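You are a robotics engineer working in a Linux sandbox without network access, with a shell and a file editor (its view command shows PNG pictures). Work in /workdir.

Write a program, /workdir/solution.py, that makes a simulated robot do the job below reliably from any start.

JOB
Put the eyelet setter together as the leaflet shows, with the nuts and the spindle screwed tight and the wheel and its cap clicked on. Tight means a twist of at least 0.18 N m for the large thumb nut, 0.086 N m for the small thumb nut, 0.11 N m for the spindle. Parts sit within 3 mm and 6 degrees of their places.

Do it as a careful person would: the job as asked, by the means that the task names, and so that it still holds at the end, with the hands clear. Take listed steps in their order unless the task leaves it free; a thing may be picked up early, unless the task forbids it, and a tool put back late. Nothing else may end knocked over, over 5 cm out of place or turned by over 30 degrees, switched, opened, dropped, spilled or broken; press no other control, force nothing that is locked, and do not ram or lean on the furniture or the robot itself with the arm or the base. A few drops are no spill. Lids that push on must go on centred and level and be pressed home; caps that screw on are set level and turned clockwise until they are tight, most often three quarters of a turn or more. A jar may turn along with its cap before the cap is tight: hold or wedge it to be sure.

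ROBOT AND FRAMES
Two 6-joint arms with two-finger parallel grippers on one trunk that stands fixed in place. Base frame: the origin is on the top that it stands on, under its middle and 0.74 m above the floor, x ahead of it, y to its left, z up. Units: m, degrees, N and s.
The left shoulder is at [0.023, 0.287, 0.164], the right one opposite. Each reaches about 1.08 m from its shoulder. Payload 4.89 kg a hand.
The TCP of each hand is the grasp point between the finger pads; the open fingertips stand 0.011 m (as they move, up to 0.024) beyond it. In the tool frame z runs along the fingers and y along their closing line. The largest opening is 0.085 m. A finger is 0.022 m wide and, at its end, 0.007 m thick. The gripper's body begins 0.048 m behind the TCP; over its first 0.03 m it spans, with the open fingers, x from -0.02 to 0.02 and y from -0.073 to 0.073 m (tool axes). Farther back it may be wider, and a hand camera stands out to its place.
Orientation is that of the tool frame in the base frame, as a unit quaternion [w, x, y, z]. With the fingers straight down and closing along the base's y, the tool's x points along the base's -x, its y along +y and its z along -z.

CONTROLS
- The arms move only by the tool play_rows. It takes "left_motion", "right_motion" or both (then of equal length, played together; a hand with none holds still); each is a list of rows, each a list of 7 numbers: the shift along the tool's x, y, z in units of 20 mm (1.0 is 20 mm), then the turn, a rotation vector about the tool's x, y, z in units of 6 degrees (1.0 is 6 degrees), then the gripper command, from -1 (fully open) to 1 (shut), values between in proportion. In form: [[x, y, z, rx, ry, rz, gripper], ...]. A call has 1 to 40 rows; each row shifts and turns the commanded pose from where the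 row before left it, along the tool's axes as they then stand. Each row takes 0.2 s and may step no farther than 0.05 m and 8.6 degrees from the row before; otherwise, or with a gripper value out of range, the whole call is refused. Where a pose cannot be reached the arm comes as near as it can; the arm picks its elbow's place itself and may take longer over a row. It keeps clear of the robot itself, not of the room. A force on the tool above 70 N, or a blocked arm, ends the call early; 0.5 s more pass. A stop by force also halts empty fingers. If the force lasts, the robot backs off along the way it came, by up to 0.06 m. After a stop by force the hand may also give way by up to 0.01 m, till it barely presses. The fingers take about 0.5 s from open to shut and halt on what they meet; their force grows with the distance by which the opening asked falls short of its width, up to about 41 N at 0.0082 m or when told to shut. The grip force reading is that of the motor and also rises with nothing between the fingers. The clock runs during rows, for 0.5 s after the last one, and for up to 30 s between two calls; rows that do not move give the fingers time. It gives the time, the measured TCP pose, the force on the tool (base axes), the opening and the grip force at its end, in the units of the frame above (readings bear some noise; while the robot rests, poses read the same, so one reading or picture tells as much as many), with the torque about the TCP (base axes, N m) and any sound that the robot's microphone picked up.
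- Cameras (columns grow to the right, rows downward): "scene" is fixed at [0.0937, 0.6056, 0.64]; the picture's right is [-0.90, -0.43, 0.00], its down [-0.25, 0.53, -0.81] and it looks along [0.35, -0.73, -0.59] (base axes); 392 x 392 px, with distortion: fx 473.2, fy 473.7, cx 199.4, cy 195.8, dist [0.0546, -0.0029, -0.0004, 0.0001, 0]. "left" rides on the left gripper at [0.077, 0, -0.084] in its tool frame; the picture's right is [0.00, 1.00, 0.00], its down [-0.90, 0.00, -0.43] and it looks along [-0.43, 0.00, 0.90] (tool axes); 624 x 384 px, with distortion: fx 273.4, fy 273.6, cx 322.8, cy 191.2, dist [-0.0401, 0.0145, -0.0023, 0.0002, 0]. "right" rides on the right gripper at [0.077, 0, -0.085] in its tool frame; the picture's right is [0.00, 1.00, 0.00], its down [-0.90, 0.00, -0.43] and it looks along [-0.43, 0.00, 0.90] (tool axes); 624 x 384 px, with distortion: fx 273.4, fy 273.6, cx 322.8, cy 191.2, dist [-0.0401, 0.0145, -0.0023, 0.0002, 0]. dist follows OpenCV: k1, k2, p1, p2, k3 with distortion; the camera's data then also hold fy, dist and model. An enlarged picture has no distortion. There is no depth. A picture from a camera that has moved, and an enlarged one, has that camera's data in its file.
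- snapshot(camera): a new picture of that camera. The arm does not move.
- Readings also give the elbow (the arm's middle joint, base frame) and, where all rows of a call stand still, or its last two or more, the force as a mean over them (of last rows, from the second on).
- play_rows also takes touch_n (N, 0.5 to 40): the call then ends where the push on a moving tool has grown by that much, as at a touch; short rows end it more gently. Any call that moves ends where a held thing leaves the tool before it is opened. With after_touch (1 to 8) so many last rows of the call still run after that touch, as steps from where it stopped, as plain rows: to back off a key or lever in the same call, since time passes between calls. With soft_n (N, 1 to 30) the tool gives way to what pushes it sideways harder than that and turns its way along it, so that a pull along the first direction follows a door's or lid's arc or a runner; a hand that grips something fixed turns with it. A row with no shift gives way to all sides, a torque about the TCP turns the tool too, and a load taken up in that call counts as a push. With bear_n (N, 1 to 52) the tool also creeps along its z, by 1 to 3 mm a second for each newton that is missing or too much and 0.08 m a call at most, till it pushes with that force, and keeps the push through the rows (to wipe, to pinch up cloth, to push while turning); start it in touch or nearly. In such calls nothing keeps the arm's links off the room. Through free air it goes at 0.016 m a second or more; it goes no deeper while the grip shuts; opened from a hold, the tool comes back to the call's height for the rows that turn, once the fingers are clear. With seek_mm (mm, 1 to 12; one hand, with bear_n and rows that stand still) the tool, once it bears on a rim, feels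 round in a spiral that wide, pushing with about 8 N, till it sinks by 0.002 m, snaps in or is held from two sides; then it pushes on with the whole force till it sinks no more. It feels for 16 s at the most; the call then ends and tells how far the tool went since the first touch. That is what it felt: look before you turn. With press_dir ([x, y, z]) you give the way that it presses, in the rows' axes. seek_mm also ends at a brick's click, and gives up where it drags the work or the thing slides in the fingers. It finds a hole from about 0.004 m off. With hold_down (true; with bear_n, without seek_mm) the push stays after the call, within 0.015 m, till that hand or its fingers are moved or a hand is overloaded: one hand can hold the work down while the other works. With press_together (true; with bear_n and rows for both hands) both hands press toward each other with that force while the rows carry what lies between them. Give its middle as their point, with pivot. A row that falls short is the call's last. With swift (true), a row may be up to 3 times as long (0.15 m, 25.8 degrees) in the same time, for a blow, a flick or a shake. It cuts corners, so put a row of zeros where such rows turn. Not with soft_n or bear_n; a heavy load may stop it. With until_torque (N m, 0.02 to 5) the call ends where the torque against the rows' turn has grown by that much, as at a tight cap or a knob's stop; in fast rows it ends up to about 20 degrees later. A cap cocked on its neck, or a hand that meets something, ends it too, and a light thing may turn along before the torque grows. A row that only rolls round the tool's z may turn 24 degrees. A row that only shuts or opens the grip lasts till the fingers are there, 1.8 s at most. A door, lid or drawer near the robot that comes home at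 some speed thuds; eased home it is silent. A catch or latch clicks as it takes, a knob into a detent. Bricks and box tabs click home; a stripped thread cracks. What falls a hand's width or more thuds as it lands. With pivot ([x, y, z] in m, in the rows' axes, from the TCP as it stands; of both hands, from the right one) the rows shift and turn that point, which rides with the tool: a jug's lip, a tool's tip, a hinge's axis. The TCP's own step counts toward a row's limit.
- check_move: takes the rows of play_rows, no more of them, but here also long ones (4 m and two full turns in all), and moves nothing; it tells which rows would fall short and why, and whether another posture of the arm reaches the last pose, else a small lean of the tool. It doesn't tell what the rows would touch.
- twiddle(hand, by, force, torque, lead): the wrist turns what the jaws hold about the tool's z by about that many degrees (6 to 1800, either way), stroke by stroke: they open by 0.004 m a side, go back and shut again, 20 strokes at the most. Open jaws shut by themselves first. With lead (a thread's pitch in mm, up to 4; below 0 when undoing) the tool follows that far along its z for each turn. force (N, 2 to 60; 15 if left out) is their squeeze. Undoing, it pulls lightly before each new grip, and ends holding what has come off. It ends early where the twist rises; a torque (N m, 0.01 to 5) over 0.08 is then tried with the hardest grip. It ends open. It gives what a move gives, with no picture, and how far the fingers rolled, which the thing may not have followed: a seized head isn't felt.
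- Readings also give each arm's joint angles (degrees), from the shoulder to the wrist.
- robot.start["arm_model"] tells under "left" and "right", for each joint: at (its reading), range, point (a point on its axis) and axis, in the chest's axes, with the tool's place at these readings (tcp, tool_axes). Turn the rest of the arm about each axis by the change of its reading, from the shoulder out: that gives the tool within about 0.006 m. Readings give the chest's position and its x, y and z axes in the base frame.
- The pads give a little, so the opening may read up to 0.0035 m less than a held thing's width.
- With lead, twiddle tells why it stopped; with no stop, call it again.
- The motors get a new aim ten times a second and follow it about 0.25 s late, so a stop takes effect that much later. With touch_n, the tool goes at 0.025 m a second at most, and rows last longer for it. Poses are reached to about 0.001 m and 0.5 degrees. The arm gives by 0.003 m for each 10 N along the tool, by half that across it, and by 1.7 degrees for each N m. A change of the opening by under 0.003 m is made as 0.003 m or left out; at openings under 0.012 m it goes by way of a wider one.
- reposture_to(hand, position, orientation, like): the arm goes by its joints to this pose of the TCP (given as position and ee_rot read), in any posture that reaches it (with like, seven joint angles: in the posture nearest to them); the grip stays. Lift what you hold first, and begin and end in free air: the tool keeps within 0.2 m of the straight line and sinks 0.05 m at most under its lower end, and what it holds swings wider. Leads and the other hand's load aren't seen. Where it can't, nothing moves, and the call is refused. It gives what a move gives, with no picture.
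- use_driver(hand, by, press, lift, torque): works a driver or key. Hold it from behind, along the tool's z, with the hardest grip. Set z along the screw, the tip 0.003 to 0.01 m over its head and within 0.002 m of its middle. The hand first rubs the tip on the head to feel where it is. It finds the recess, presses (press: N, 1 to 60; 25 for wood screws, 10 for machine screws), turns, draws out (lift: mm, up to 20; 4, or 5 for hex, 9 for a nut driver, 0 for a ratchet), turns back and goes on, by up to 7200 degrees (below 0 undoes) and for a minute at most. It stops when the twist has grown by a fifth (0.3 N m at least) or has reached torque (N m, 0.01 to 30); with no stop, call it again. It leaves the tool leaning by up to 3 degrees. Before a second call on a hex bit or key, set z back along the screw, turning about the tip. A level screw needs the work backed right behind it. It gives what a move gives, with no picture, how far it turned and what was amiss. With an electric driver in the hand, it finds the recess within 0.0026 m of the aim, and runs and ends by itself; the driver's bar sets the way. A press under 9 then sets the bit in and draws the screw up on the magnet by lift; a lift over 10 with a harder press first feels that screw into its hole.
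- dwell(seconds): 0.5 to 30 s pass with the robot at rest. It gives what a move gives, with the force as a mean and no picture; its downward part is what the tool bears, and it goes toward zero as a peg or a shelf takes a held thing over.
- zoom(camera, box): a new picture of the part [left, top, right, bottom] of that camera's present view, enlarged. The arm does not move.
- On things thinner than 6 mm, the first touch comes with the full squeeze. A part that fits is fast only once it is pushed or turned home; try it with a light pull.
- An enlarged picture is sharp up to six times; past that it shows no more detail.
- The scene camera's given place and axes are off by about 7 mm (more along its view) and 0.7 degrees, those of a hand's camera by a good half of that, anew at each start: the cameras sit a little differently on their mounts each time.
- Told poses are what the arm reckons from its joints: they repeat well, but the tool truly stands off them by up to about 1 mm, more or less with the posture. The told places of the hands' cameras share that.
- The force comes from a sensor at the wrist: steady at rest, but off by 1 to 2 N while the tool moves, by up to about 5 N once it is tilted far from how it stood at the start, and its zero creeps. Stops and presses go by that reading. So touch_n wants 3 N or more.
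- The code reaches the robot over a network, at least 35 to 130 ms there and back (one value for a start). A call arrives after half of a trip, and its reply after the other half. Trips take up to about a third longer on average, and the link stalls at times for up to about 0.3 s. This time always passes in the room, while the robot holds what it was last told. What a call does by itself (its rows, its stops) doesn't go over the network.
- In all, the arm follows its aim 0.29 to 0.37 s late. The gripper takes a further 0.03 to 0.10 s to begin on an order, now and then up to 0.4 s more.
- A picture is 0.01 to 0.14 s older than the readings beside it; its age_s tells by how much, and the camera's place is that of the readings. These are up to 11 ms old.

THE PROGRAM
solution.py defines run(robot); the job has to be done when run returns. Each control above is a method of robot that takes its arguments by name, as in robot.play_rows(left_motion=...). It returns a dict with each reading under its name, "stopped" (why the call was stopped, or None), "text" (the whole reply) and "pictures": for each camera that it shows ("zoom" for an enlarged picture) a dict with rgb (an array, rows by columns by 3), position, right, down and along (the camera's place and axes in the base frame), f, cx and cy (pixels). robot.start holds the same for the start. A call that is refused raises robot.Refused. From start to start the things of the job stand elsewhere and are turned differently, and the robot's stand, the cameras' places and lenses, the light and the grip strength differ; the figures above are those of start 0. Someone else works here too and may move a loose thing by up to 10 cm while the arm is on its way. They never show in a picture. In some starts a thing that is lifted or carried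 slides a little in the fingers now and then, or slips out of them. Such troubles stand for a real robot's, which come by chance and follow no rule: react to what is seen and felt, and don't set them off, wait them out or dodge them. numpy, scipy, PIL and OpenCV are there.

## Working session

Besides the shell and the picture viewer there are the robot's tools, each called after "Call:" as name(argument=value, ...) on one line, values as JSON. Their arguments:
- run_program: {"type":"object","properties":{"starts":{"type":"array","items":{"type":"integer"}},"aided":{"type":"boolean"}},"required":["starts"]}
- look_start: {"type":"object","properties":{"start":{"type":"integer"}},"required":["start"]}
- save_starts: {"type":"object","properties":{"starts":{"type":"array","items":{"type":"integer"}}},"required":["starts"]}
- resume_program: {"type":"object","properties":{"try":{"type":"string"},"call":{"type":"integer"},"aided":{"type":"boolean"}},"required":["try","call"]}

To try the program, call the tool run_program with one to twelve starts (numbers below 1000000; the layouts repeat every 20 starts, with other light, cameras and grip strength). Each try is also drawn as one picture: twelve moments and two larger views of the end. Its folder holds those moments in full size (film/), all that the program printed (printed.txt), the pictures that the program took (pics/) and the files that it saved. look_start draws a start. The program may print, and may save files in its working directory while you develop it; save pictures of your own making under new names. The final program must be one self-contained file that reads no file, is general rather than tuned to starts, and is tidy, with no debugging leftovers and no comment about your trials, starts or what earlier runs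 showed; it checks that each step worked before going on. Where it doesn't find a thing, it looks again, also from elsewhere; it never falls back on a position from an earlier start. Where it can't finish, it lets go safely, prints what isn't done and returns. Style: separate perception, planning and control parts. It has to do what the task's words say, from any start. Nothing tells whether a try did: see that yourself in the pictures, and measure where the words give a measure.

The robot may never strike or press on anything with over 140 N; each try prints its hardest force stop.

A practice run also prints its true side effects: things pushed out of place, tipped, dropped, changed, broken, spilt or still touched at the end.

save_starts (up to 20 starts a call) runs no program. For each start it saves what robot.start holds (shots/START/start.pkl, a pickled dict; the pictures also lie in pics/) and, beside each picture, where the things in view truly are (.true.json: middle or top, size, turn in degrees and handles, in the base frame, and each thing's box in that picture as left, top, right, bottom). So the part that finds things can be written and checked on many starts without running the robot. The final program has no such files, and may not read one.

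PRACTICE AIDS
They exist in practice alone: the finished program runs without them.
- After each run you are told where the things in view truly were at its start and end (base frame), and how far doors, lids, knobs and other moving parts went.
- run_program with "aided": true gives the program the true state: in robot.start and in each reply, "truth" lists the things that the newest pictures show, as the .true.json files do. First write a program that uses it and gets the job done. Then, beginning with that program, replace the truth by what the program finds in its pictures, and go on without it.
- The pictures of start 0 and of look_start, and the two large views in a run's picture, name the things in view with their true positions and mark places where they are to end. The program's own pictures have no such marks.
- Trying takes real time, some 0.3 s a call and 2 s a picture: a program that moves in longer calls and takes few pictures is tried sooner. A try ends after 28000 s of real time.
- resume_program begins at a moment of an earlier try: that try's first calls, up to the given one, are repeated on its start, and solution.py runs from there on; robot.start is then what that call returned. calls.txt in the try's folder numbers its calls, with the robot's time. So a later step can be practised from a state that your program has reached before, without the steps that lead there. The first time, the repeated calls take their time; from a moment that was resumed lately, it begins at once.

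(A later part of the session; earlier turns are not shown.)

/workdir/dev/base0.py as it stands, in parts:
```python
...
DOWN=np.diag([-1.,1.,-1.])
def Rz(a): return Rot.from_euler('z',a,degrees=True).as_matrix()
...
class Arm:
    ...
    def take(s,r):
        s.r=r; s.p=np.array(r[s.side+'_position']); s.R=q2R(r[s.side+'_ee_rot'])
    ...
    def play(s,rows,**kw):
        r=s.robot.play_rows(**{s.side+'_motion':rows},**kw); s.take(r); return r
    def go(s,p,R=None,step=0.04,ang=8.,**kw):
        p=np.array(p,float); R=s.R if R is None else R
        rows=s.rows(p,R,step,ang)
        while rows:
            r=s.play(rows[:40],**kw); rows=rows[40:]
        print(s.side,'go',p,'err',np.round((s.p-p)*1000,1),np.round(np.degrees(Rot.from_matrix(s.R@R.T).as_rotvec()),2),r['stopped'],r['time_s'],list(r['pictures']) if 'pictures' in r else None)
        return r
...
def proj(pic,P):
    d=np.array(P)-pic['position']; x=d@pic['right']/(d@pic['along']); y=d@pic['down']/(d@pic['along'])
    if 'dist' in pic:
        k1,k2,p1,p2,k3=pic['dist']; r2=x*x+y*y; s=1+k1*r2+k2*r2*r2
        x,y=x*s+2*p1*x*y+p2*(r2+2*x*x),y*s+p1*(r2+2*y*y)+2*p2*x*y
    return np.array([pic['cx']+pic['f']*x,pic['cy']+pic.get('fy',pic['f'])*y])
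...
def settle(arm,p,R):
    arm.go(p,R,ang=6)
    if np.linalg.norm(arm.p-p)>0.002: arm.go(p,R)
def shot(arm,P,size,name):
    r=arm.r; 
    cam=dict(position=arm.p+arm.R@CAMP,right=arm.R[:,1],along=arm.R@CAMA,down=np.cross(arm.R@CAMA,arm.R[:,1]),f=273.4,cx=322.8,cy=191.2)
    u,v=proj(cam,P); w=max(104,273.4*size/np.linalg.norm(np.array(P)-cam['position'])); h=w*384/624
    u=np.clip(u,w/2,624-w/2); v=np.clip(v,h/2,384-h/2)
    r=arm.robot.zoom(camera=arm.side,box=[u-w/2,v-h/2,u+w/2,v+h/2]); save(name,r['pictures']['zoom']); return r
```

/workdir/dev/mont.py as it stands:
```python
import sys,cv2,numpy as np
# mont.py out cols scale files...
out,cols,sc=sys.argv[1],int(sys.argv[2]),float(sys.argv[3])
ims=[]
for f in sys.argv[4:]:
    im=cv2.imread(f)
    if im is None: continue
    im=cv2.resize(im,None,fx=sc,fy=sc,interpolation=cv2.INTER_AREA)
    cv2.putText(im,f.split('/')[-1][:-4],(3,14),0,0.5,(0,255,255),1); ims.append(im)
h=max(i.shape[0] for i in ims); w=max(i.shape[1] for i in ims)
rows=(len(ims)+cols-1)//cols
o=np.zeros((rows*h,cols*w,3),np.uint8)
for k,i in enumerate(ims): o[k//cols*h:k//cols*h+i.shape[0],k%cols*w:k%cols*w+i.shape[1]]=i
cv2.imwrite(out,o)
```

Call:
run_program(starts=[0])

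```text
start 0: the program ran to its end; ended at 76 s after 54 calls; force stops 0; side effects: none; picture: runs/005_start0/film.png
truly, at the start (base frame, m): lower die middle [0.48, -0.005, 0.037], turned -90.0 degrees; cloth fence middle [0.27, -0.14, 0.016], turned -87.0 degrees; return spring middle [0.414, 0.175, 0.029], turned -161.0 degrees; buffer middle [0.232, 0.113, 0.015], turned 59.0 degrees; return spring middle [0.427, -0.306, 0.029], turned -54.0 degrees; buffer middle [0.309, -0.247, 0.015], turned -107.0 degrees; ram plate middle [0.36, 0.162, 0.016], turned -87.0 degrees; top punch middle [0.499, -0.428, 0.028], turned -34.0 degrees; yoke middle [0.37, -0.43, 0.016], turned -18.0 degrees; large thumb nut middle [0.154, -0.114, 0.007], turned 50.0 degrees; large thumb nut middle [0.265, -0.275, 0.016], turned 90.0 degrees; small thumb nut middle [0.275, 0.141, 0.016], turned -168.0 degrees; spindle middle [0.491, -0.21, 0.022], turned -122.0 degrees; hand wheel middle [0.548, 0.169, 0.02], turned -26.0 degrees; hub cap middle [0.439, -0.254, 0.015], turned -122.0 degrees; leaflet middle [0.634, -0.14, 0.142], turned -90.0 degrees
truly, at the end (base frame, m): lower die middle [0.48, -0.005, 0.037], turned -90.0 degrees; cloth fence middle [0.27, -0.14, 0.016], turned -87.0 degrees; return spring middle [0.414, 0.175, 0.029], turned -161.0 degrees; buffer middle [0.232, 0.113, 0.015], turned 59.0 degrees; return spring middle [0.427, -0.306, 0.029], turned -54.0 degrees; buffer middle [0.309, -0.247, 0.015], turned -107.0 degrees; ram plate middle [0.36, 0.162, 0.016], turned -87.0 degrees; top punch middle [0.499, -0.428, 0.028], turned -34.0 degrees; yoke middle [0.37, -0.43, 0.016], turned -18.0 degrees; large thumb nut middle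 [0.154, -0.114, 0.007], turned 50.0 degrees; large thumb nut middle [0.265, -0.275, 0.016], turned 90.0 degrees; small thumb nut middle [0.275, 0.141, 0.016], turned -168.0 degrees; spindle middle [0.491, -0.21, 0.022], turned -122.0 degrees; hand wheel middle [0.548, 0.169, 0.02], turned -26.0 degrees; hub cap middle [0.439, -0.254, 0.015], turned -122.0 degrees; blue project board middle [0.47, -0.14, 0.019], turned -90.0 degrees
ft go [0.38 0.15 0.33] err [-0.2 -0.2 -0.1] [-0.24 -0.08 -0.  ] None 31.6 []
left go [0.3798 0.1498 0.3299] err [0. 0. 0.] [0.   0.   0.08] None 32.6 []
left go [0.3798 0.1498 0.3299] err [0. 0. 0.] [0. 0. 0.] None 33.6 []
0.03
left go [0.38 0.3  0.35] err [ 0.8 -0.1  0.7] [ 0.11 -0.11  0.11] None 37.0 []
right go [ 0.35 -0.3   0.35] err [ 0.4 -0.5 -0.5] [0.34 0.11 0.23] None 42.2 []
right go [ 0.26297958 -0.14        0.18514691] err [-0.2 -0.2 -0.1] [-0.29  0.01  0.14] None 44.4 []
right go [ 0.26297958 -0.14        0.08514691] err [-0.7 -0.8  0.2] [-0.29  0.12  0.14] None 45.8 []
right go [ 0.2623 -0.1408  0.1853] err [ 0.3 -0.2  0.1] [ 0.33 -0.25 -0.24] None 47.5 []
right go [ 0.31297958 -0.14        0.20514691] err [ 0.6  0.1 -0.6] [-0.03  0.01 -0.25] None 48.8 []
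right go [ 0.31297958 -0.14        0.10514691] err [-1.5  0.   0.5] [-0.12  0.27  0.32] None 50.2 []
right go [ 0.3115 -0.14    0.2056] err [ 0.4 -0.3 -0.2] [0. 0. 0.] None 51.8 []
right go [ 0.31297958 -0.14        0.22514691] err [ 0.1  0.3 -0.1] [ 0.08 -0.13 -0.22] None 52.8 []
right go [ 0.31297958 -0.14        0.12514691] err [-0.1 -0.4  0.5] [0.03 0.01 0.25] None 54.2 []
right go [ 0.3129 -0.1404  0.2256] err [-0.3  0.1  0.1] [ 0.04  0.11 -0.11] None 55.8 []
right go [ 0.36297958 -0.3         0.19514691] err [ 0.9  0.5 -0.7] [0.14 0.12 0.29] None 57.6 []
right go [ 0.36297958 -0.3         0.09514691] err [ 0.   0.1 91.6] [0.07 0.12 0.15] None 58.7 []
right go [ 0.36297958 -0.3         0.09514691] err [ 0.   0.1 91.5] [0.07 0.12 0.15] None 59.7 []
right go [ 0.363  -0.2999  0.2866] err [-0.6  0.5 -0.3] [0. 0. 0.] None 61.2 []
right go [ 0.36297958 -0.42        0.19514691] err [ 0.6 52.6 40.6] [ 0.04 -0.24 -0.11] None 62.7 []
right go [ 0.36297958 -0.42        0.19514691] err [ 0.7 52.4 40.3] [-0.03 -0.24 -0.25] None 63.7 []
right go [ 0.36297958 -0.42        0.09514691] err [  0.7  52.6 139.2] [-0.03 -0.24 -0.25] None 64.9 []
right go [ 0.36297958 -0.42        0.09514691] err [  0.7  52.6 139.2] [-0.03 -0.24 -0.25] None 65.9 []
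right go [ 0.35 -0.4   0.35] err [ 0.3 -0.9 -0.1] [ 0.11  0.11 -0.11] None 68.7 []
left go [0.39297958 0.         0.18514691] err [-1.6  0.9 -0.3] [ 0.12  0.12 -0.32] None 71.3 []
left go [0.39297958 0.         0.08514691] err [ 0.3 -0.5 -0. ] [ 0.03 -0.24  0.25] None 72.7 []
left go [0.47297958 0.1        0.20514691] err [ 0.1 -0.2  0.3] [-0.18  0.01 -0.19] None 74.7 []
left go [0.47297958 0.1        0.10514691] err [0.5 0.3 0.3] [ 0.   -0.13  0.  ] None 76.1 []
```

```bash
cd /workdir; cat > dev/gridov.py <<'EOF'
import sys,pickle,cv2,numpy as np
sys.path.insert(0,'dev')
from base0 import *
d='runs/005_start0'
ims=[]
for k in range(5):
    pic=pickle.load(open(f'{d}/g{k}.pkl','rb')); p,R,g=pickle.load(open(f'{d}/gp{k}.pkl','rb'))
    im=cv2.resize(pic['rgb'][:,:,::-1].copy(),None,fx=2,fy=2,interpolation=cv2.INTER_CUBIC)
    for x in np.arange(-0.12,0.121,0.02):
        a=proj(pic,p+[x,0,-0.02])*2; b=proj(pic,p+[x,0,0.24])*2
        cv2.line(im,tuple(a.astype(int)),tuple(b.astype(int)),(0,255,255) if abs(x)<1e-6 else (0,160,0),1)
    for z in np.arange(-0.02,0.241,0.02):
        a=proj(pic,p+[-0.12,0,z])*2; b=proj(pic,p+[0.12,0,z])*2
        cv2.line(im,tuple(a.astype(int)),tuple(b.astype(int)),(0,255,255) if abs(z)<1e-6 else (0,160,0),1)
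    im=im[::-1,::-1][:,230:1020]
    ims.append(im); print(g)
cv2.imwrite('pics/m1.png',np.vstack([np.hstack(ims[:2]),np.hstack(ims[2:4])]))
EOF
python3 dev/gridov.py; d=runs/005_start0; python3 dev/mont.py pics/m2.png 3 0.85 $d/s?.png $d/t?.png $d/g4.png; head -40 $d/printed.txt
```

```text
0.0853
0.026
0.026
0.0848
0.03
left go [0.38 0.15 0.33] err [-0.3 -0.4 -0.1] [ 0.   -0.11  0.  ] None 1.8 []
right go [ 0.38 -0.35  0.38] err [-0.2  0.8  0.4] [ 0.02 -0.23 -0.2 ] None 4.9 []
right go [ 0.38       -0.14109183  0.45352627] err [-0.2 -0.7 -0. ] [-0.07  0.16 -0.09] None 7.7 []
time_s: 7.7
left_position: [0.38, 0.1495, 0.3299]
left_ee_rot: [0.0, 0.0, 1.0, 0.0]
left_force: [0.6, 0.0, 0.1]
left_wrist_torque: [0.01, 0.07, -0.01]
left_finger_gap: 0.0853
left_grip_force: 0.0
left_joint angles: [21.6, -12.9, 0.0, 103.9, 90.9, 90.0, 21.5]
left_elbow: [-0.0311, 0.4481, 0.5781]
right_position: [0.3798, -0.1418, 0.4535]
right_ee_rot: [0.377, -0.597, 0.599, 0.378]
right_force: [0.5, -3.1, -2.1]
right_wrist_torque: [0.45, -0.05, 0.02]
right_finger_gap: 0.0853
right_grip_force: 0.0
right_joint angles: [-13.7, -25.2, 0.0, 107.3, 55.6, 28.7, -119.5]
right_elbow: [-0.1141, -0.37, 0.5479]
right joints allow a turn about the tool's z of: [290.0, -50.0]
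chest position: [0.0, -0.0002, 0.1639]
chest axes: [[1.0, 0.0, 0.0], [0.0, 1.0, 0.0], [0.0, 0.0, 1.0]]
left go [0.38 0.15 0.33] err [-0.1 -0.5 -0.1] [0. 0. 0.] None 8.7 []
left go [0.3799 0.1495 0.3299] err [0.1 0.  0. ] [0. 0. 0.] None 9.8 []
left go [0.38   0.1495 0.3299] err [-0.1  0.   0. ] [0. 0. 0.] None 10.8 []
0.0853
left go [0.38 0.15 0.33] err [ 0.3  1.  -0.3] [0. 0. 0.] None 12.5 []
left go [0.3803 0.151  0.3297] err [0. 0. 0.] [0. 0. 0.] None 13.6 []
left go [0.3803 0.151  0.3297] err [0. 0. 0.] [0. 0. 0.] None 14.6 []
0.026
left go [0.38 0.15 0.33] err [-0.1 -0.1 -0.4] [ 0.    0.16 -0.08] None 18.6 []
left go [0.3799 0.1499 0.3296] err [0. 0. 0.] [0.   0.   0.08] None 19.6 []
left go [0.3799 0.1499 0.3296] err [0. 0. 0.] [0. 0. 0.] None 20.7 []
0.026
left go [0.38 0.15 0.33] err [0.1 0.1 0.4] [0.   0.16 0.  ] None 22.5 []
left go [0.3801 0.1501 0.3304] err [0.  0.  0.1] [0. 0. 0.] None 23.6 []
left go [0.3801 0.1501 0.3305] err [0. 0. 0.] [0. 0. 0.] None 24.6 []
0.0848
left go [0.38 0.15 0.33] err [-0.2 -0.2 -0.1] [-0.24 -0.08 -0.  ] None 31.6 []
```

View /workdir/pics/m1.png

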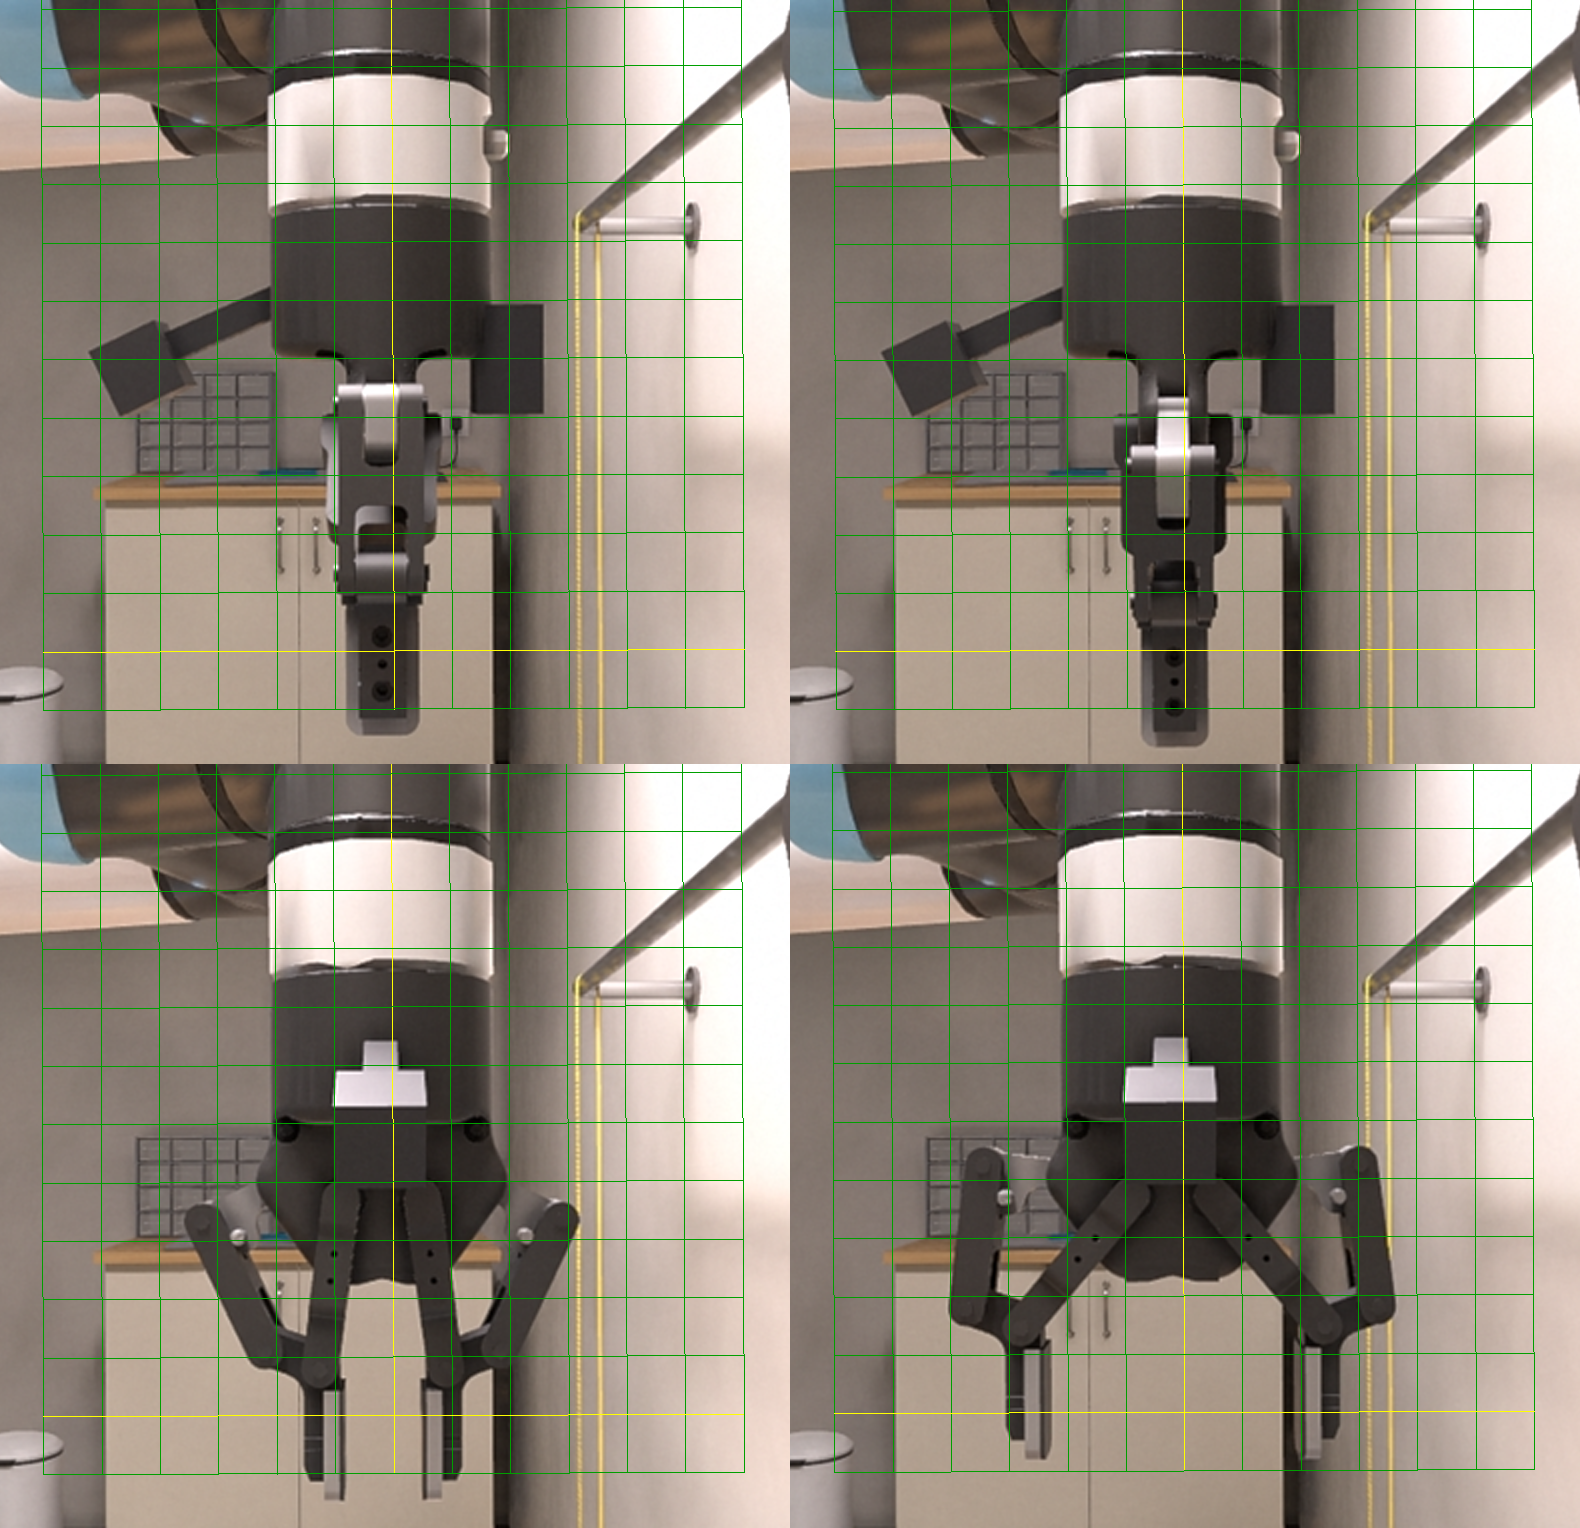

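View /workdir/pics/m2.png

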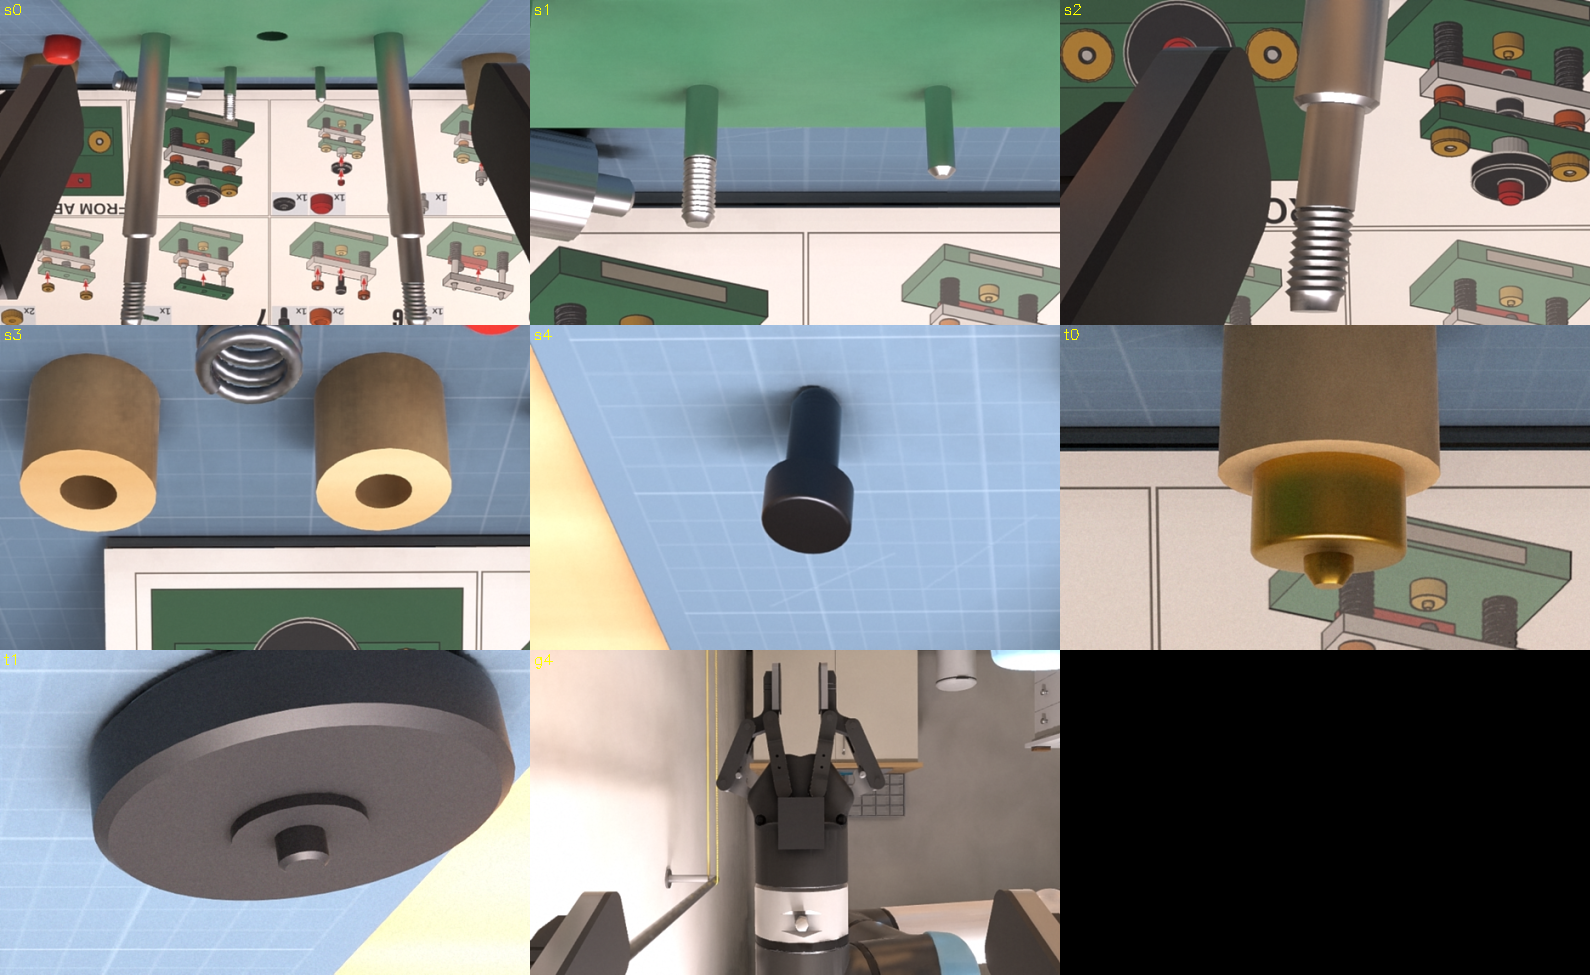

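```bash
cd /workdir; cat > dev/e4.py <<'EOF'
def grip(A,gap):
    A.g=1-2*gap/0.085; return A.play([[0,0,0,0,0,0,A.g]])
def touch(A,depth,n=3,step=0.002):
    k=int(depth/step)
    r=A.play([[0,0,step/0.02,0,0,0,A.g]]*k,touch_n=n)
    print('touch',A.p,r['stopped'],r[A.side+'_force'],r[A.side+'_finger_gap'],r['time_s']); return r
def run(robot):
    L=Arm(robot,'left'); R=Arm(robot,'right')
    R.go([0.45,-0.56,0.35],DOWN)
    for p in ([0.35,0.05,0.1],[0.36,0.05,0.1],[0.362,0.05,0.1],[0.3625,0.05,0.1],[0.3625,0.0505,0.1],[0.3625,0.0505,0.09]):
        for i in range(3): L.go(p,DOWN)
    for gap in (0.085,0.06,0.04,0.02,0.0):
        grip(L,gap); L.go([0.36,0.05,0.045],DOWN); r=touch(L,0.03,step=0.001)
        if gap==0: print(r['text'])
        r=robot.dwell(seconds=0.5); L.take(r); print(L.p,r['left_force'])
        L.go([0.36,0.05,0.05],DOWN)
    L.go([0.36,0.05,0.2],DOWN)
    L.go([0.38,-0.14+0.047,0.2],DOWN); L.go([0.37,-0.14+0.047,0.17],DOWN)
    touch(L,0.03,step=0.001)
    L.go([0.34,-0.14,0.2],Rz(-70)@DOWN); L.go([0.34,-0.14,0.065],Rz(-70)@DOWN); touch(L,0.03,step=0.001)
    L.go([0.34,-0.14,0.25],Rz(-70)@DOWN)
    grip(L,0.085)
    for k,yaw in enumerate([-150,-90,-30,30,90]):
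        for j,(h,w) in enumerate([(0.2,0.2)]):
            T=Rz(yaw)@DOWN
            if k==0: L.go(L.p,Rz(-110)@DOWN)
            settle(L,np.array([0.38,-0.14,h])+T@[-0.02,0,0],T); shot(L,[0.38,-0.14,0.05],0.27,f'cl{k}')
    print(L.r['text'])
    L.go([0.45,0.28,0.35],DOWN)
    for k,yaw in enumerate([-90,-30,30,90,150]):
        for j,(h,w) in enumerate([(0.2,0.2)]):
            T=Rz(yaw)@DOWN
            settle(R,np.array([0.38,-0.14,h])+T@[-0.02,0,0],T); shot(R,[0.38,-0.14,0.05],0.27,f'cr{k}')
    print(R.r['text'])
EOF
cat dev/base0.py dev/e4.py > solution.py
```

```text
(no output)
```

Call:
run_program(starts=[0])

```text
start 0: the program ran to its end; ended at 119 s after 75 calls; force stops 0; side effects: none; picture: runs/006_start0/film.png
truly, at the start (base frame, m): lower die middle [0.48, -0.005, 0.037], turned -90.0 degrees; cloth fence middle [0.27, -0.14, 0.016], turned -87.0 degrees; return spring middle [0.414, 0.175, 0.029], turned -161.0 degrees; buffer middle [0.232, 0.113, 0.015], turned 59.0 degrees; return spring middle [0.427, -0.306, 0.029], turned -54.0 degrees; buffer middle [0.309, -0.247, 0.015], turned -107.0 degrees; ram plate middle [0.36, 0.162, 0.016], turned -87.0 degrees; top punch middle [0.499, -0.428, 0.028], turned -34.0 degrees; yoke middle [0.37, -0.43, 0.016], turned -18.0 degrees; large thumb nut middle [0.154, -0.114, 0.007], turned 50.0 degrees; large thumb nut middle [0.265, -0.275, 0.016], turned 90.0 degrees; small thumb nut middle [0.275, 0.141, 0.016], turned -168.0 degrees; spindle middle [0.491, -0.21, 0.022], turned -122.0 degrees; hand wheel middle [0.548, 0.169, 0.02], turned -26.0 degrees; hub cap middle [0.439, -0.254, 0.015], turned -122.0 degrees; leaflet middle [0.634, -0.14, 0.142],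 turned -90.0 degrees
truly, at the end (base frame, m): lower die middle [0.48, -0.005, 0.037], turned -90.0 degrees; cloth fence middle [0.27, -0.14, 0.016], turned -87.0 degrees; return spring middle [0.414, 0.175, 0.029], turned -160.0 degrees; buffer middle [0.232, 0.113, 0.015], turned 59.0 degrees; return spring middle [0.427, -0.306, 0.029], turned -54.0 degrees; buffer middle [0.309, -0.247, 0.015], turned -107.0 degrees; ram plate middle [0.36, 0.162, 0.016], turned -87.0 degrees; top punch middle [0.499, -0.428, 0.028], turned -34.0 degrees; yoke middle [0.37, -0.43, 0.016], turned -18.0 degrees; large thumb nut middle [0.154, -0.114, 0.007], turned 50.0 degrees; large thumb nut middle [0.265, -0.275, 0.016], turned 90.0 degrees; small thumb nut middle [0.275, 0.141, 0.016], turned -168.0 degrees; spindle middle [0.482, -0.204, 0.022], turned 148.0 degrees; hand wheel middle [0.548, 0.169, 0.02], turned -26.0 degrees; hub cap middle [0.439, -0.254, 0.015], turned -121.0 degrees; setter base middle [0.38, -0.14, 0.071], turned -90.0 degrees
.4  0. ] [0.44 0.12 0.02] None 86.7 []
left go [ 0.38 -0.16  0.2 ] err [-0.1 -0.2 -0.2] [ 0.08  0.08 -0.32] None 89.7 []
left go [ 0.39732051 -0.15        0.2       ] err [-0.1 -0.3  0. ] [-0.06 -0.22  0.34] None 92.8 []
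left go [ 0.39732051 -0.13        0.2       ] err [ 0.1  0.2 -0.2] [-0.22 -0.06 -0.2 ] None 95.8 []
left go [ 0.38 -0.12  0.2 ] err [0.  0.4 0.6] [0. 0. 0.] None 99.0 []
time_s: 99.0
left_position: [0.38, -0.1196, 0.2006]
left_ee_rot: [0.0, 0.707, -0.707, 0.0]
left_force: [0.5, -0.1, -0.1]
left_wrist_torque: [0.0, 0.06, -0.03]
left_finger_gap: 0.0853
left_grip_force: 0.1
left_joint angles: [47.0, 19.3, 0.0, 88.9, 108.2, 90.0, 137.1]
left_elbow: [0.1511, 0.3119, 0.565]
right_position: [0.4499, -0.5593, 0.3497]
right_ee_rot: [-0.001, 0.0, 1.0, 0.001]
right_force: [0.4, 0.5, -0.2]
right_wrist_torque: [-0.05, 0.05, 0.0]
right_finger_gap: 0.0853
right_grip_force: 0.2
right_joint angles: [-38.5, -13.5, 0.0, 101.4, 87.8, 90.0, -38.5]
right_elbow: [-0.0133, -0.353, 0.5771]
left joints allow a turn about the tool's z of: [310.0, -30.0]
chest position: [0.0, -0.0002, 0.1639]
chest axes: [[1.0, 0.0, 0.0], [0.0, 1.0, 0.0], [0.0, 0.0, 1.0]]
left go [0.45 0.28 0.35] err [-0.5 -0.2  1.8] [0.34 0.   0.11] None 102.4 []
right go [ 0.38 -0.16  0.2 ] err [-0.6  0.1 -1.3] [-0.4  -0.08  0.08] None 106.4 []
right go [ 0.39732051 -0.15        0.2       ] err [ 0.4 -0.5 -0.5] [ 0.06  0.22 -0.27] None 109.3 []
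right go [ 0.39732051 -0.13        0.2       ] err [ 0.5  0.  -0.6] [-0.17  0.19  0.13] None 112.6 []
right go [ 0.38 -0.12  0.2 ] err [-0.3 -0.1  0.6] [ 0.08 -0.08  0.  ] None 115.6 []
right go [ 0.36267949 -0.13        0.2       ] err [ 0.2 -0.2 -0.8] [0.28 0.16 0.2 ] None 118.8 []
time_s: 118.8
left_position: [0.4498, 0.2796, 0.3519]
left_ee_rot: [-0.001, -0.001, 1.0, 0.004]
left_force: [-0.3, -0.3, -0.5]
left_wrist_torque: [0.04, -0.05, -0.02]
left_finger_gap: 0.0853
left_grip_force: 0.1
left_joint angles: [1.2, -13.4, 0.0, 101.0, 87.4, 90.4, 1.3]
left_elbow: [-0.0378, 0.4151, 0.577]
right_position: [0.3629, -0.1302, 0.1992]
right_ee_rot: [-0.002, 0.966, -0.257, -0.002]
right_force: [0.2, 0.3, -0.2]
right_wrist_torque: [-0.01, 0.04, -0.01]
right_finger_gap: 0.0853
right_grip_force: 0.0
right_joint angles: [24.9, -9.3, 0.0, 120.6, 111.3, 89.7, -125.3]
right_elbow: [-0.0051, -0.4418, 0.5831]
right joints allow a turn about the tool's z of: [300.0, -50.0]
chest position: [0.0, -0.0002, 0.1639]
chest axes: [[1.0, 0.0, 0.0], [0.0, 1.0, 0.0], [0.0, 0.0, 1.0]]
```

```bash
cd /workdir; d=$(ls -d runs/*|tail -1); cut -c1-150 $d/printed.txt | grep -v -E "^(chest|right_elb|left_elb|right_wr|left_wr|right_gr|left_gr)"; python3 dev/mont.py pics/m2.png 4 0.64 $d/c[lr]?.png
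```

```text
right go [ 0.45 -0.56  0.35] err [-0.5  0.5 -0.2] [ 0.23 -0.11  0.  ] None 2.6 []
left go [0.35 0.05 0.1 ] err [0.4 0.4 0.7] [ 0.11 -0.11  0.  ] None 5.2 []
left go [0.35 0.05 0.1 ] err [-0.1  0.4 -0.2] [0. 0. 0.] None 6.3 []
left go [0.35 0.05 0.1 ] err [ 0.1 -0.6 -0.2] [0. 0. 0.] None 7.3 []
left go [0.36 0.05 0.1 ] err [-0.3  0.1 -0.1] [0. 0. 0.] None 8.3 []
left go [0.36 0.05 0.1 ] err [-0.2  0.1 -0.1] [0. 0. 0.] None 9.3 []
left go [0.36 0.05 0.1 ] err [-0.2  0.1 -0.1] [0. 0. 0.] None 10.4 []
left go [0.362 0.05  0.1  ] err [ 0.1  0.2 -0.2] [0. 0. 0.] None 11.4 []
left go [0.362 0.05  0.1  ] err [ 0.   0.2 -0.2] [0. 0. 0.] None 12.4 []
left go [0.362 0.05  0.1  ] err [ 0.2 -0.6  0.4] [0. 0. 0.] None 13.4 []
left go [0.3625 0.05   0.1   ] err [-0.3 -0.6  0.5] [0. 0. 0.] None 14.4 []
left go [0.3625 0.05   0.1   ] err [ 0.4  0.9 -0.6] [0. 0. 0.] None 15.5 []
left go [0.3625 0.05   0.1   ] err [-0.1 -0.2  0.4] [0. 0. 0.] None 16.5 []
left go [0.3625 0.0505 0.1   ] err [-0.1 -0.6  0.3] [0. 0. 0.] None 17.5 []
left go [0.3625 0.0505 0.1   ] err [ 0.5  0.7 -0.7] [0. 0. 0.] None 18.5 []
left go [0.3625 0.0505 0.1   ] err [-0.3  0.1  0.1] [0. 0. 0.] None 19.5 []
left go [0.3625 0.0505 0.09  ] err [-0.6  0.   0.4] [0. 0. 0.] None 20.6 []
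left go [0.3625 0.0505 0.09  ] err [ 0.9 -0.4  0.1] [0. 0. 0.] None 21.6 []
left go [0.3625 0.0505 0.09  ] err [-0.6  0.1  0.1] [0. 0. 0.] None 22.6 []
left go [0.36  0.05  0.045] err [-0.2  0.5 -0.3] [0. 0. 0.] None 24.8 []
touch [0.36   0.0498 0.0337] stopped in row 13 (left hand): the force on the tool changed by as much as was asked; the commanded pose now lies on the 
[0.36   0.0499 0.0338] [0.0, 0.2, 0.5]
left go [0.36 0.05 0.05] err [ 0.   0.1 -0.3] [0. 0. 0.] None 30.3 []
left go [0.36  0.05  0.045] err [ 0.2 -0.1  0.1] [0. 0. 0.] None 32.5 []
touch [0.3599 0.0499 0.0279] stopped in row 20 (left hand): the force on the tool changed by as much as was asked; the commanded pose now lies on the 
[0.3599 0.0499 0.0279] [0.1, 0.0, 0.5]
left go [0.36 0.05 0.05] err [ 0.6  0.5 -0.1] [0. 0. 0.] None 39.3 []
left go [0.36  0.05  0.045] err [ 0.   0.1 -0.2] [0. 0. 0.] None 41.6 []
touch [0.3597 0.0502 0.0315] stopped in row 16 (left hand): the force on the tool changed by as much as was asked; the commanded pose now lies on the 
[0.3597 0.0502 0.0315] [0.2, 0.0, 0.8]
left go [0.36 0.05 0.05] err [ 0.2 -0.7 -0.2] [0. 0. 0.] None 47.6 []
left go [0.36  0.05  0.045] err [-0.5  0.1 -0.4] [0. 0. 0.] None 49.9 []
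touch [0.3595 0.05   0.033 ] stopped in row 14 (left hand): the force on the tool changed by as much as was asked; the commanded pose now lies on the 
[0.3594 0.05   0.033 ] [0.3, 0.0, 0.7]
left go [0.36 0.05 0.05] err [0.3 0.4 0.1] [0. 0. 0.] None 55.5 []
left go [0.36  0.05  0.045] err [ 0.4  0.1 -0.3] [0. 0. 0.] None 57.8 []
touch [0.3601 0.05   0.0331] stopped in row 15 (left hand): the force on the tool changed by as much as was asked; the commanded pose now lies on the 
time_s: 61.4
left_position: [0.3601, 0.05, 0.0331]
left_ee_rot: [0.0, 0.0, 1.0, 0.0]
left_force: [0.6, 0.0, 0.7]
left_finger_gap: 0.0
left_joint angles: [34.6, 14.4, 0.0, 125.7, 140.1, 90.0, 34.6]
right_position: [0.4499, -0.5593, 0.3497]
right_ee_rot: [-0.001, 0.0, 1.0, 0.001]
right_force: [0.4, 0.6, 0.2]
right_finger_gap: 0.0853
right_joint angles: [-38.5, -13.5, 0.0, 101.4, 87.8, 90.0, -38.5]
left joints allow a turn about the tool's z of: [210.0, -140.0]
stopped in row 15 (left hand): the force on the tool changed by as much as was asked; the commanded pose now lies on the row's line, as far along as t
[0.3601 0.05   0.0331] [0.3, 0.1, 0.7]
left go [0.36 0.05 0.05] err [ 0.1  0.2 -0.8] [0. 0. 0.] None 63.5 []
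left go [0.36 0.05 0.2 ] err [-0.6  0.7  0.1] [-0.11  0.    0.  ] None 65.1 []
left go [ 0.38  -0.093  0.2  ] err [ 0.9 -0.7  0.2] [0.11 0.   0.  ] None 66.8 []
left go [ 0.37  -0.093  0.17 ] err [0.1 0.3 0.6] [0. 0. 0.] None 67.8 []
touch [ 0.37   -0.093   0.1569] stopped in row 17 (left hand): the force on the tool changed by as much as was asked; the commanded pose now lies on t
left go [ 0.34 -0.14  0.2 ] err [0.4 0.3 0.5] [-0.09  0.07  0.11] None 74.4 []
left go [ 0.34  -0.14   0.065] err [-0.5  0.5 -0.3] [-0.09  0.07  0.2 ] None 76.0 []
touch [ 0.3398 -0.1398  0.0549] stopped in row 13 (left hand): the force on the tool changed by as much as was asked; the commanded pose now lies on t
left go [ 0.34 -0.14  0.25] err [-0.9  0.9 -0.1] [-0.25  0.04  0.2 ] None 81.1 []
left go [ 0.3393 -0.1394  0.25  ] err [ 0.  -0.1 -0.2] [-0.19 -0.13  0.05] None 84.5 []
left go [ 0.36267949 -0.15        0.2       ] err [-0.1 -0.4  0. ] [0.44 0.12 0.02] None 86.7 []
left go [ 0.38 -0.16  0.2 ] err [-0.1 -0.2 -0.2] [ 0.08  0.08 -0.32] None 89.7 []
left go [ 0.39732051 -0.15        0.2       ] err [-0.1 -0.3  0. ] [-0.06 -0.22  0.34] None 92.8 []
left go [ 0.39732051 -0.13        0.2       ] err [ 0.1  0.2 -0.2] [-0.22 -0.06 -0.2 ] None 95.8 []
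left go [ 0.38 -0.12  0.2 ] err [0.  0.4 0.6] [0. 0. 0.] None 99.0 []
time_s: 99.0
left_position: [0.38, -0.1196, 0.2006]
left_ee_rot: [0.0, 0.707, -0.707, 0.0]
left_force: [0.5, -0.1, -0.1]
left_finger_gap: 0.0853
left_joint angles: [47.0, 19.3, 0.0, 88.9, 108.2, 90.0, 137.1]
right_position: [0.4499, -0.5593, 0.3497]
right_ee_rot: [-0.001, 0.0, 1.0, 0.001]
right_force: [0.4, 0.5, -0.2]
right_finger_gap: 0.0853
right_joint angles: [-38.5, -13.5, 0.0, 101.4, 87.8, 90.0, -38.5]
left joints allow a turn about the tool's z of: [310.0, -30.0]
left go [0.45 0.28 0.35] err [-0.5 -0.2  1.8] [0.34 0.   0.11] None 102.4 []
right go [ 0.38 -0.16  0.2 ] err [-0.6  0.1 -1.3] [-0.4  -0.08  0.08] None 106.4 []
right go [ 0.39732051 -0.15        0.2       ] err [ 0.4 -0.5 -0.5] [ 0.06  0.22 -0.27] None 109.3 []
right go [ 0.39732051 -0.13        0.2       ] err [ 0.5  0.  -0.6] [-0.17  0.19  0.13] None 112.6 []
right go [ 0.38 -0.12  0.2 ] err [-0.3 -0.1  0.6] [ 0.08 -0.08  0.  ] None 115.6 []
right go [ 0.36267949 -0.13        0.2       ] err [ 0.2 -0.2 -0.8] [0.28 0.16 0.2 ] None 118.8 []
time_s: 118.8
left_position: [0.4498, 0.2796, 0.3519]
left_ee_rot: [-0.001, -0.001, 1.0, 0.004]
left_force: [-0.3, -0.3, -0.5]
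left_finger_gap: 0.0853
left_joint angles: [1.2, -13.4, 0.0, 101.0, 87.4, 90.4, 1.3]
right_position: [0.3629, -0.1302, 0.1992]
right_ee_rot: [-0.002, 0.966, -0.257, -0.002]
right_force: [0.2, 0.3, -0.2]
right_finger_gap: 0.0853
right_joint angles: [24.9, -9.3, 0.0, 120.6, 111.3, 89.7, -125.3]
right joints allow a turn about the tool's z of: [300.0, -50.0]
```

View /workdir/pics/m2.png

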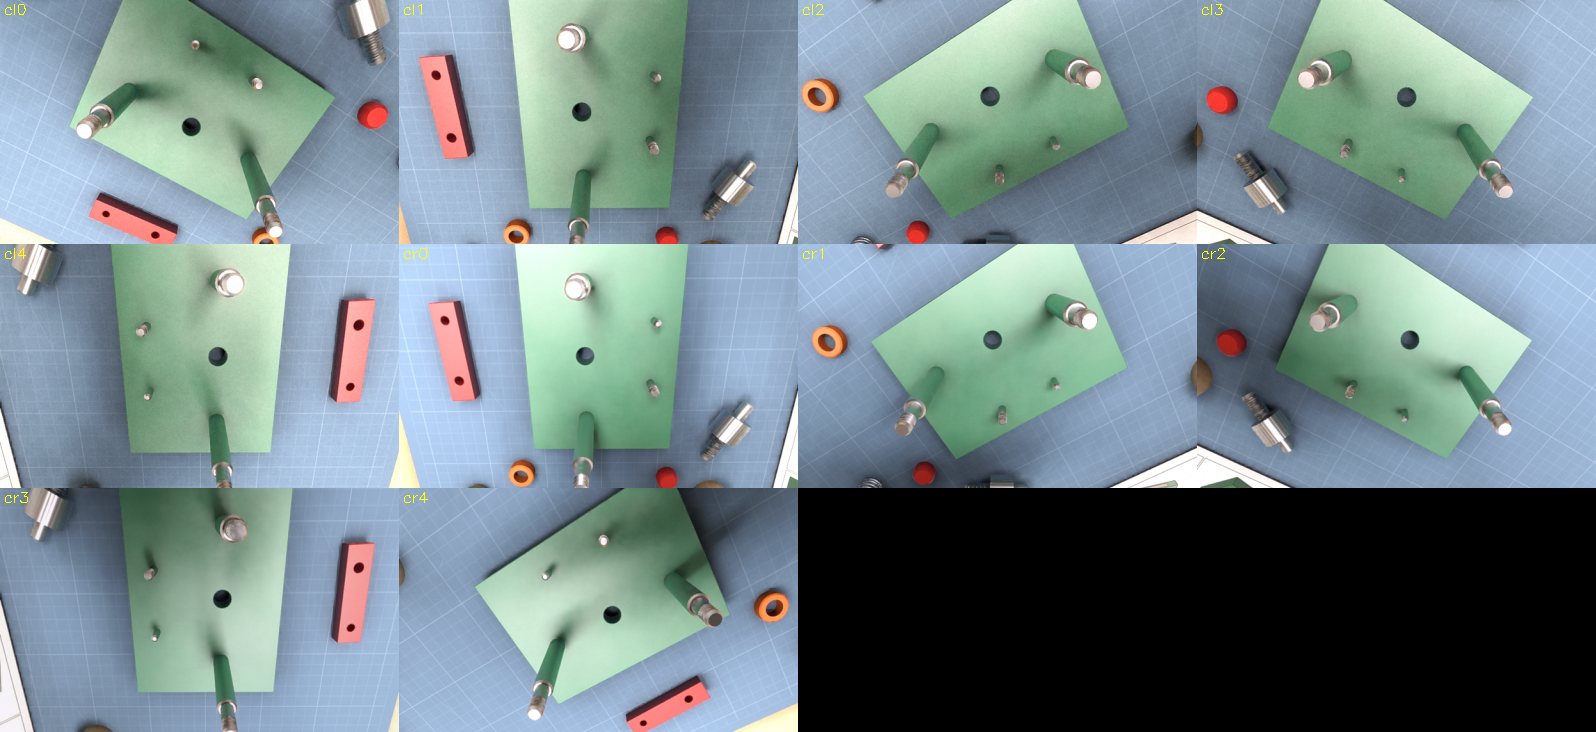

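```bash
cd /workdir; d=$(ls -d runs/*|tail -1); grep "^touch" $d/printed.txt | head -3; cat > dev/e5.py <<'EOF'
def run(robot):
    L=Arm(robot,'left'); R=Arm(robot,'right')
    R.go([0.45,-0.56,0.35],DOWN)
    c=np.array([0.35,0.02,0.15]); L.go(c,DOWN)
    def mv(d,n=1,extra=0,**kw):
        nonlocal c
        d=np.array(d)/1000; c=c+d
        row=[float(v) for v in DOWN.T@d/0.02/n]+[0,0,0,-1]
        r=L.play([row]*n+[[0,0,0,0,0,0,-1]]*extra,**kw); print(d*1000,n,extra,kw,np.round((L.p-c)*1000,1),r['left_ee_rot'])
    for k in range(4): mv([0,0,-5]);mv([0,0,5])
    for k in range(6): mv([0.1,0,0])
    for k in range(6): mv([0.2,0,0])
    for k in range(4): mv([-0.3,0,0])
    for k in range(4): mv([0,0.5,0])
    for k in range(4): mv([0,0,-1])
    for k in range(3): mv([0,0,-5],10);mv([0,0,5],10)
    for k in range(3): mv([0,0,-5],1,4);mv([0,0,5],1,4)
    for k in range(3): mv([0,0,-5],5,touch_n=4);mv([0,0,5],5,touch_n=4)
    for k in range(3): mv([0,0,-5],5,soft_n=4);mv([0,0,5],5,soft_n=4)
    r=robot.check_move(left_motion=[[0,-30,0,0,0,0,-1],[0,0,0,0,0,-30,-1]]); print({k:v for k,v in r.items()})
    r=robot.check_move(left_motion=[[0,-3,0,0,0,0,-1],[0,0,0,0,0,-3,-1]]); print({k:v for k,v in r.items()})
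    r=robot.check_move(left_motion=[[0,-3,0,0,0,0,-1],[0,0,0,0,0,-30,-1]]); print({k:v for k,v in r.items()})
EOF
cat dev/base0.py dev/e5.py > solution.py
```

```text
touch [0.36   0.0498 0.0337] stopped in row 13 (left hand): the force on the tool changed by as much as was asked; the commanded pose now lies on the row's line, as far along as the tool got [-0.7, -0.1, 2.4] 0.0853 28.1
touch [0.3599 0.0499 0.0279] stopped in row 20 (left hand): the force on the tool changed by as much as was asked; the commanded pose now lies on the row's line, as far along as the tool got [0.3, -0.1, 0.5] 0.0603 37.2
touch [0.3597 0.0502 0.0315] stopped in row 16 (left hand): the force on the tool changed by as much as was asked; the commanded pose now lies on the row's line, as far along as the tool got [0.2, -0.2, 0.9] 0.0405 45.5
```

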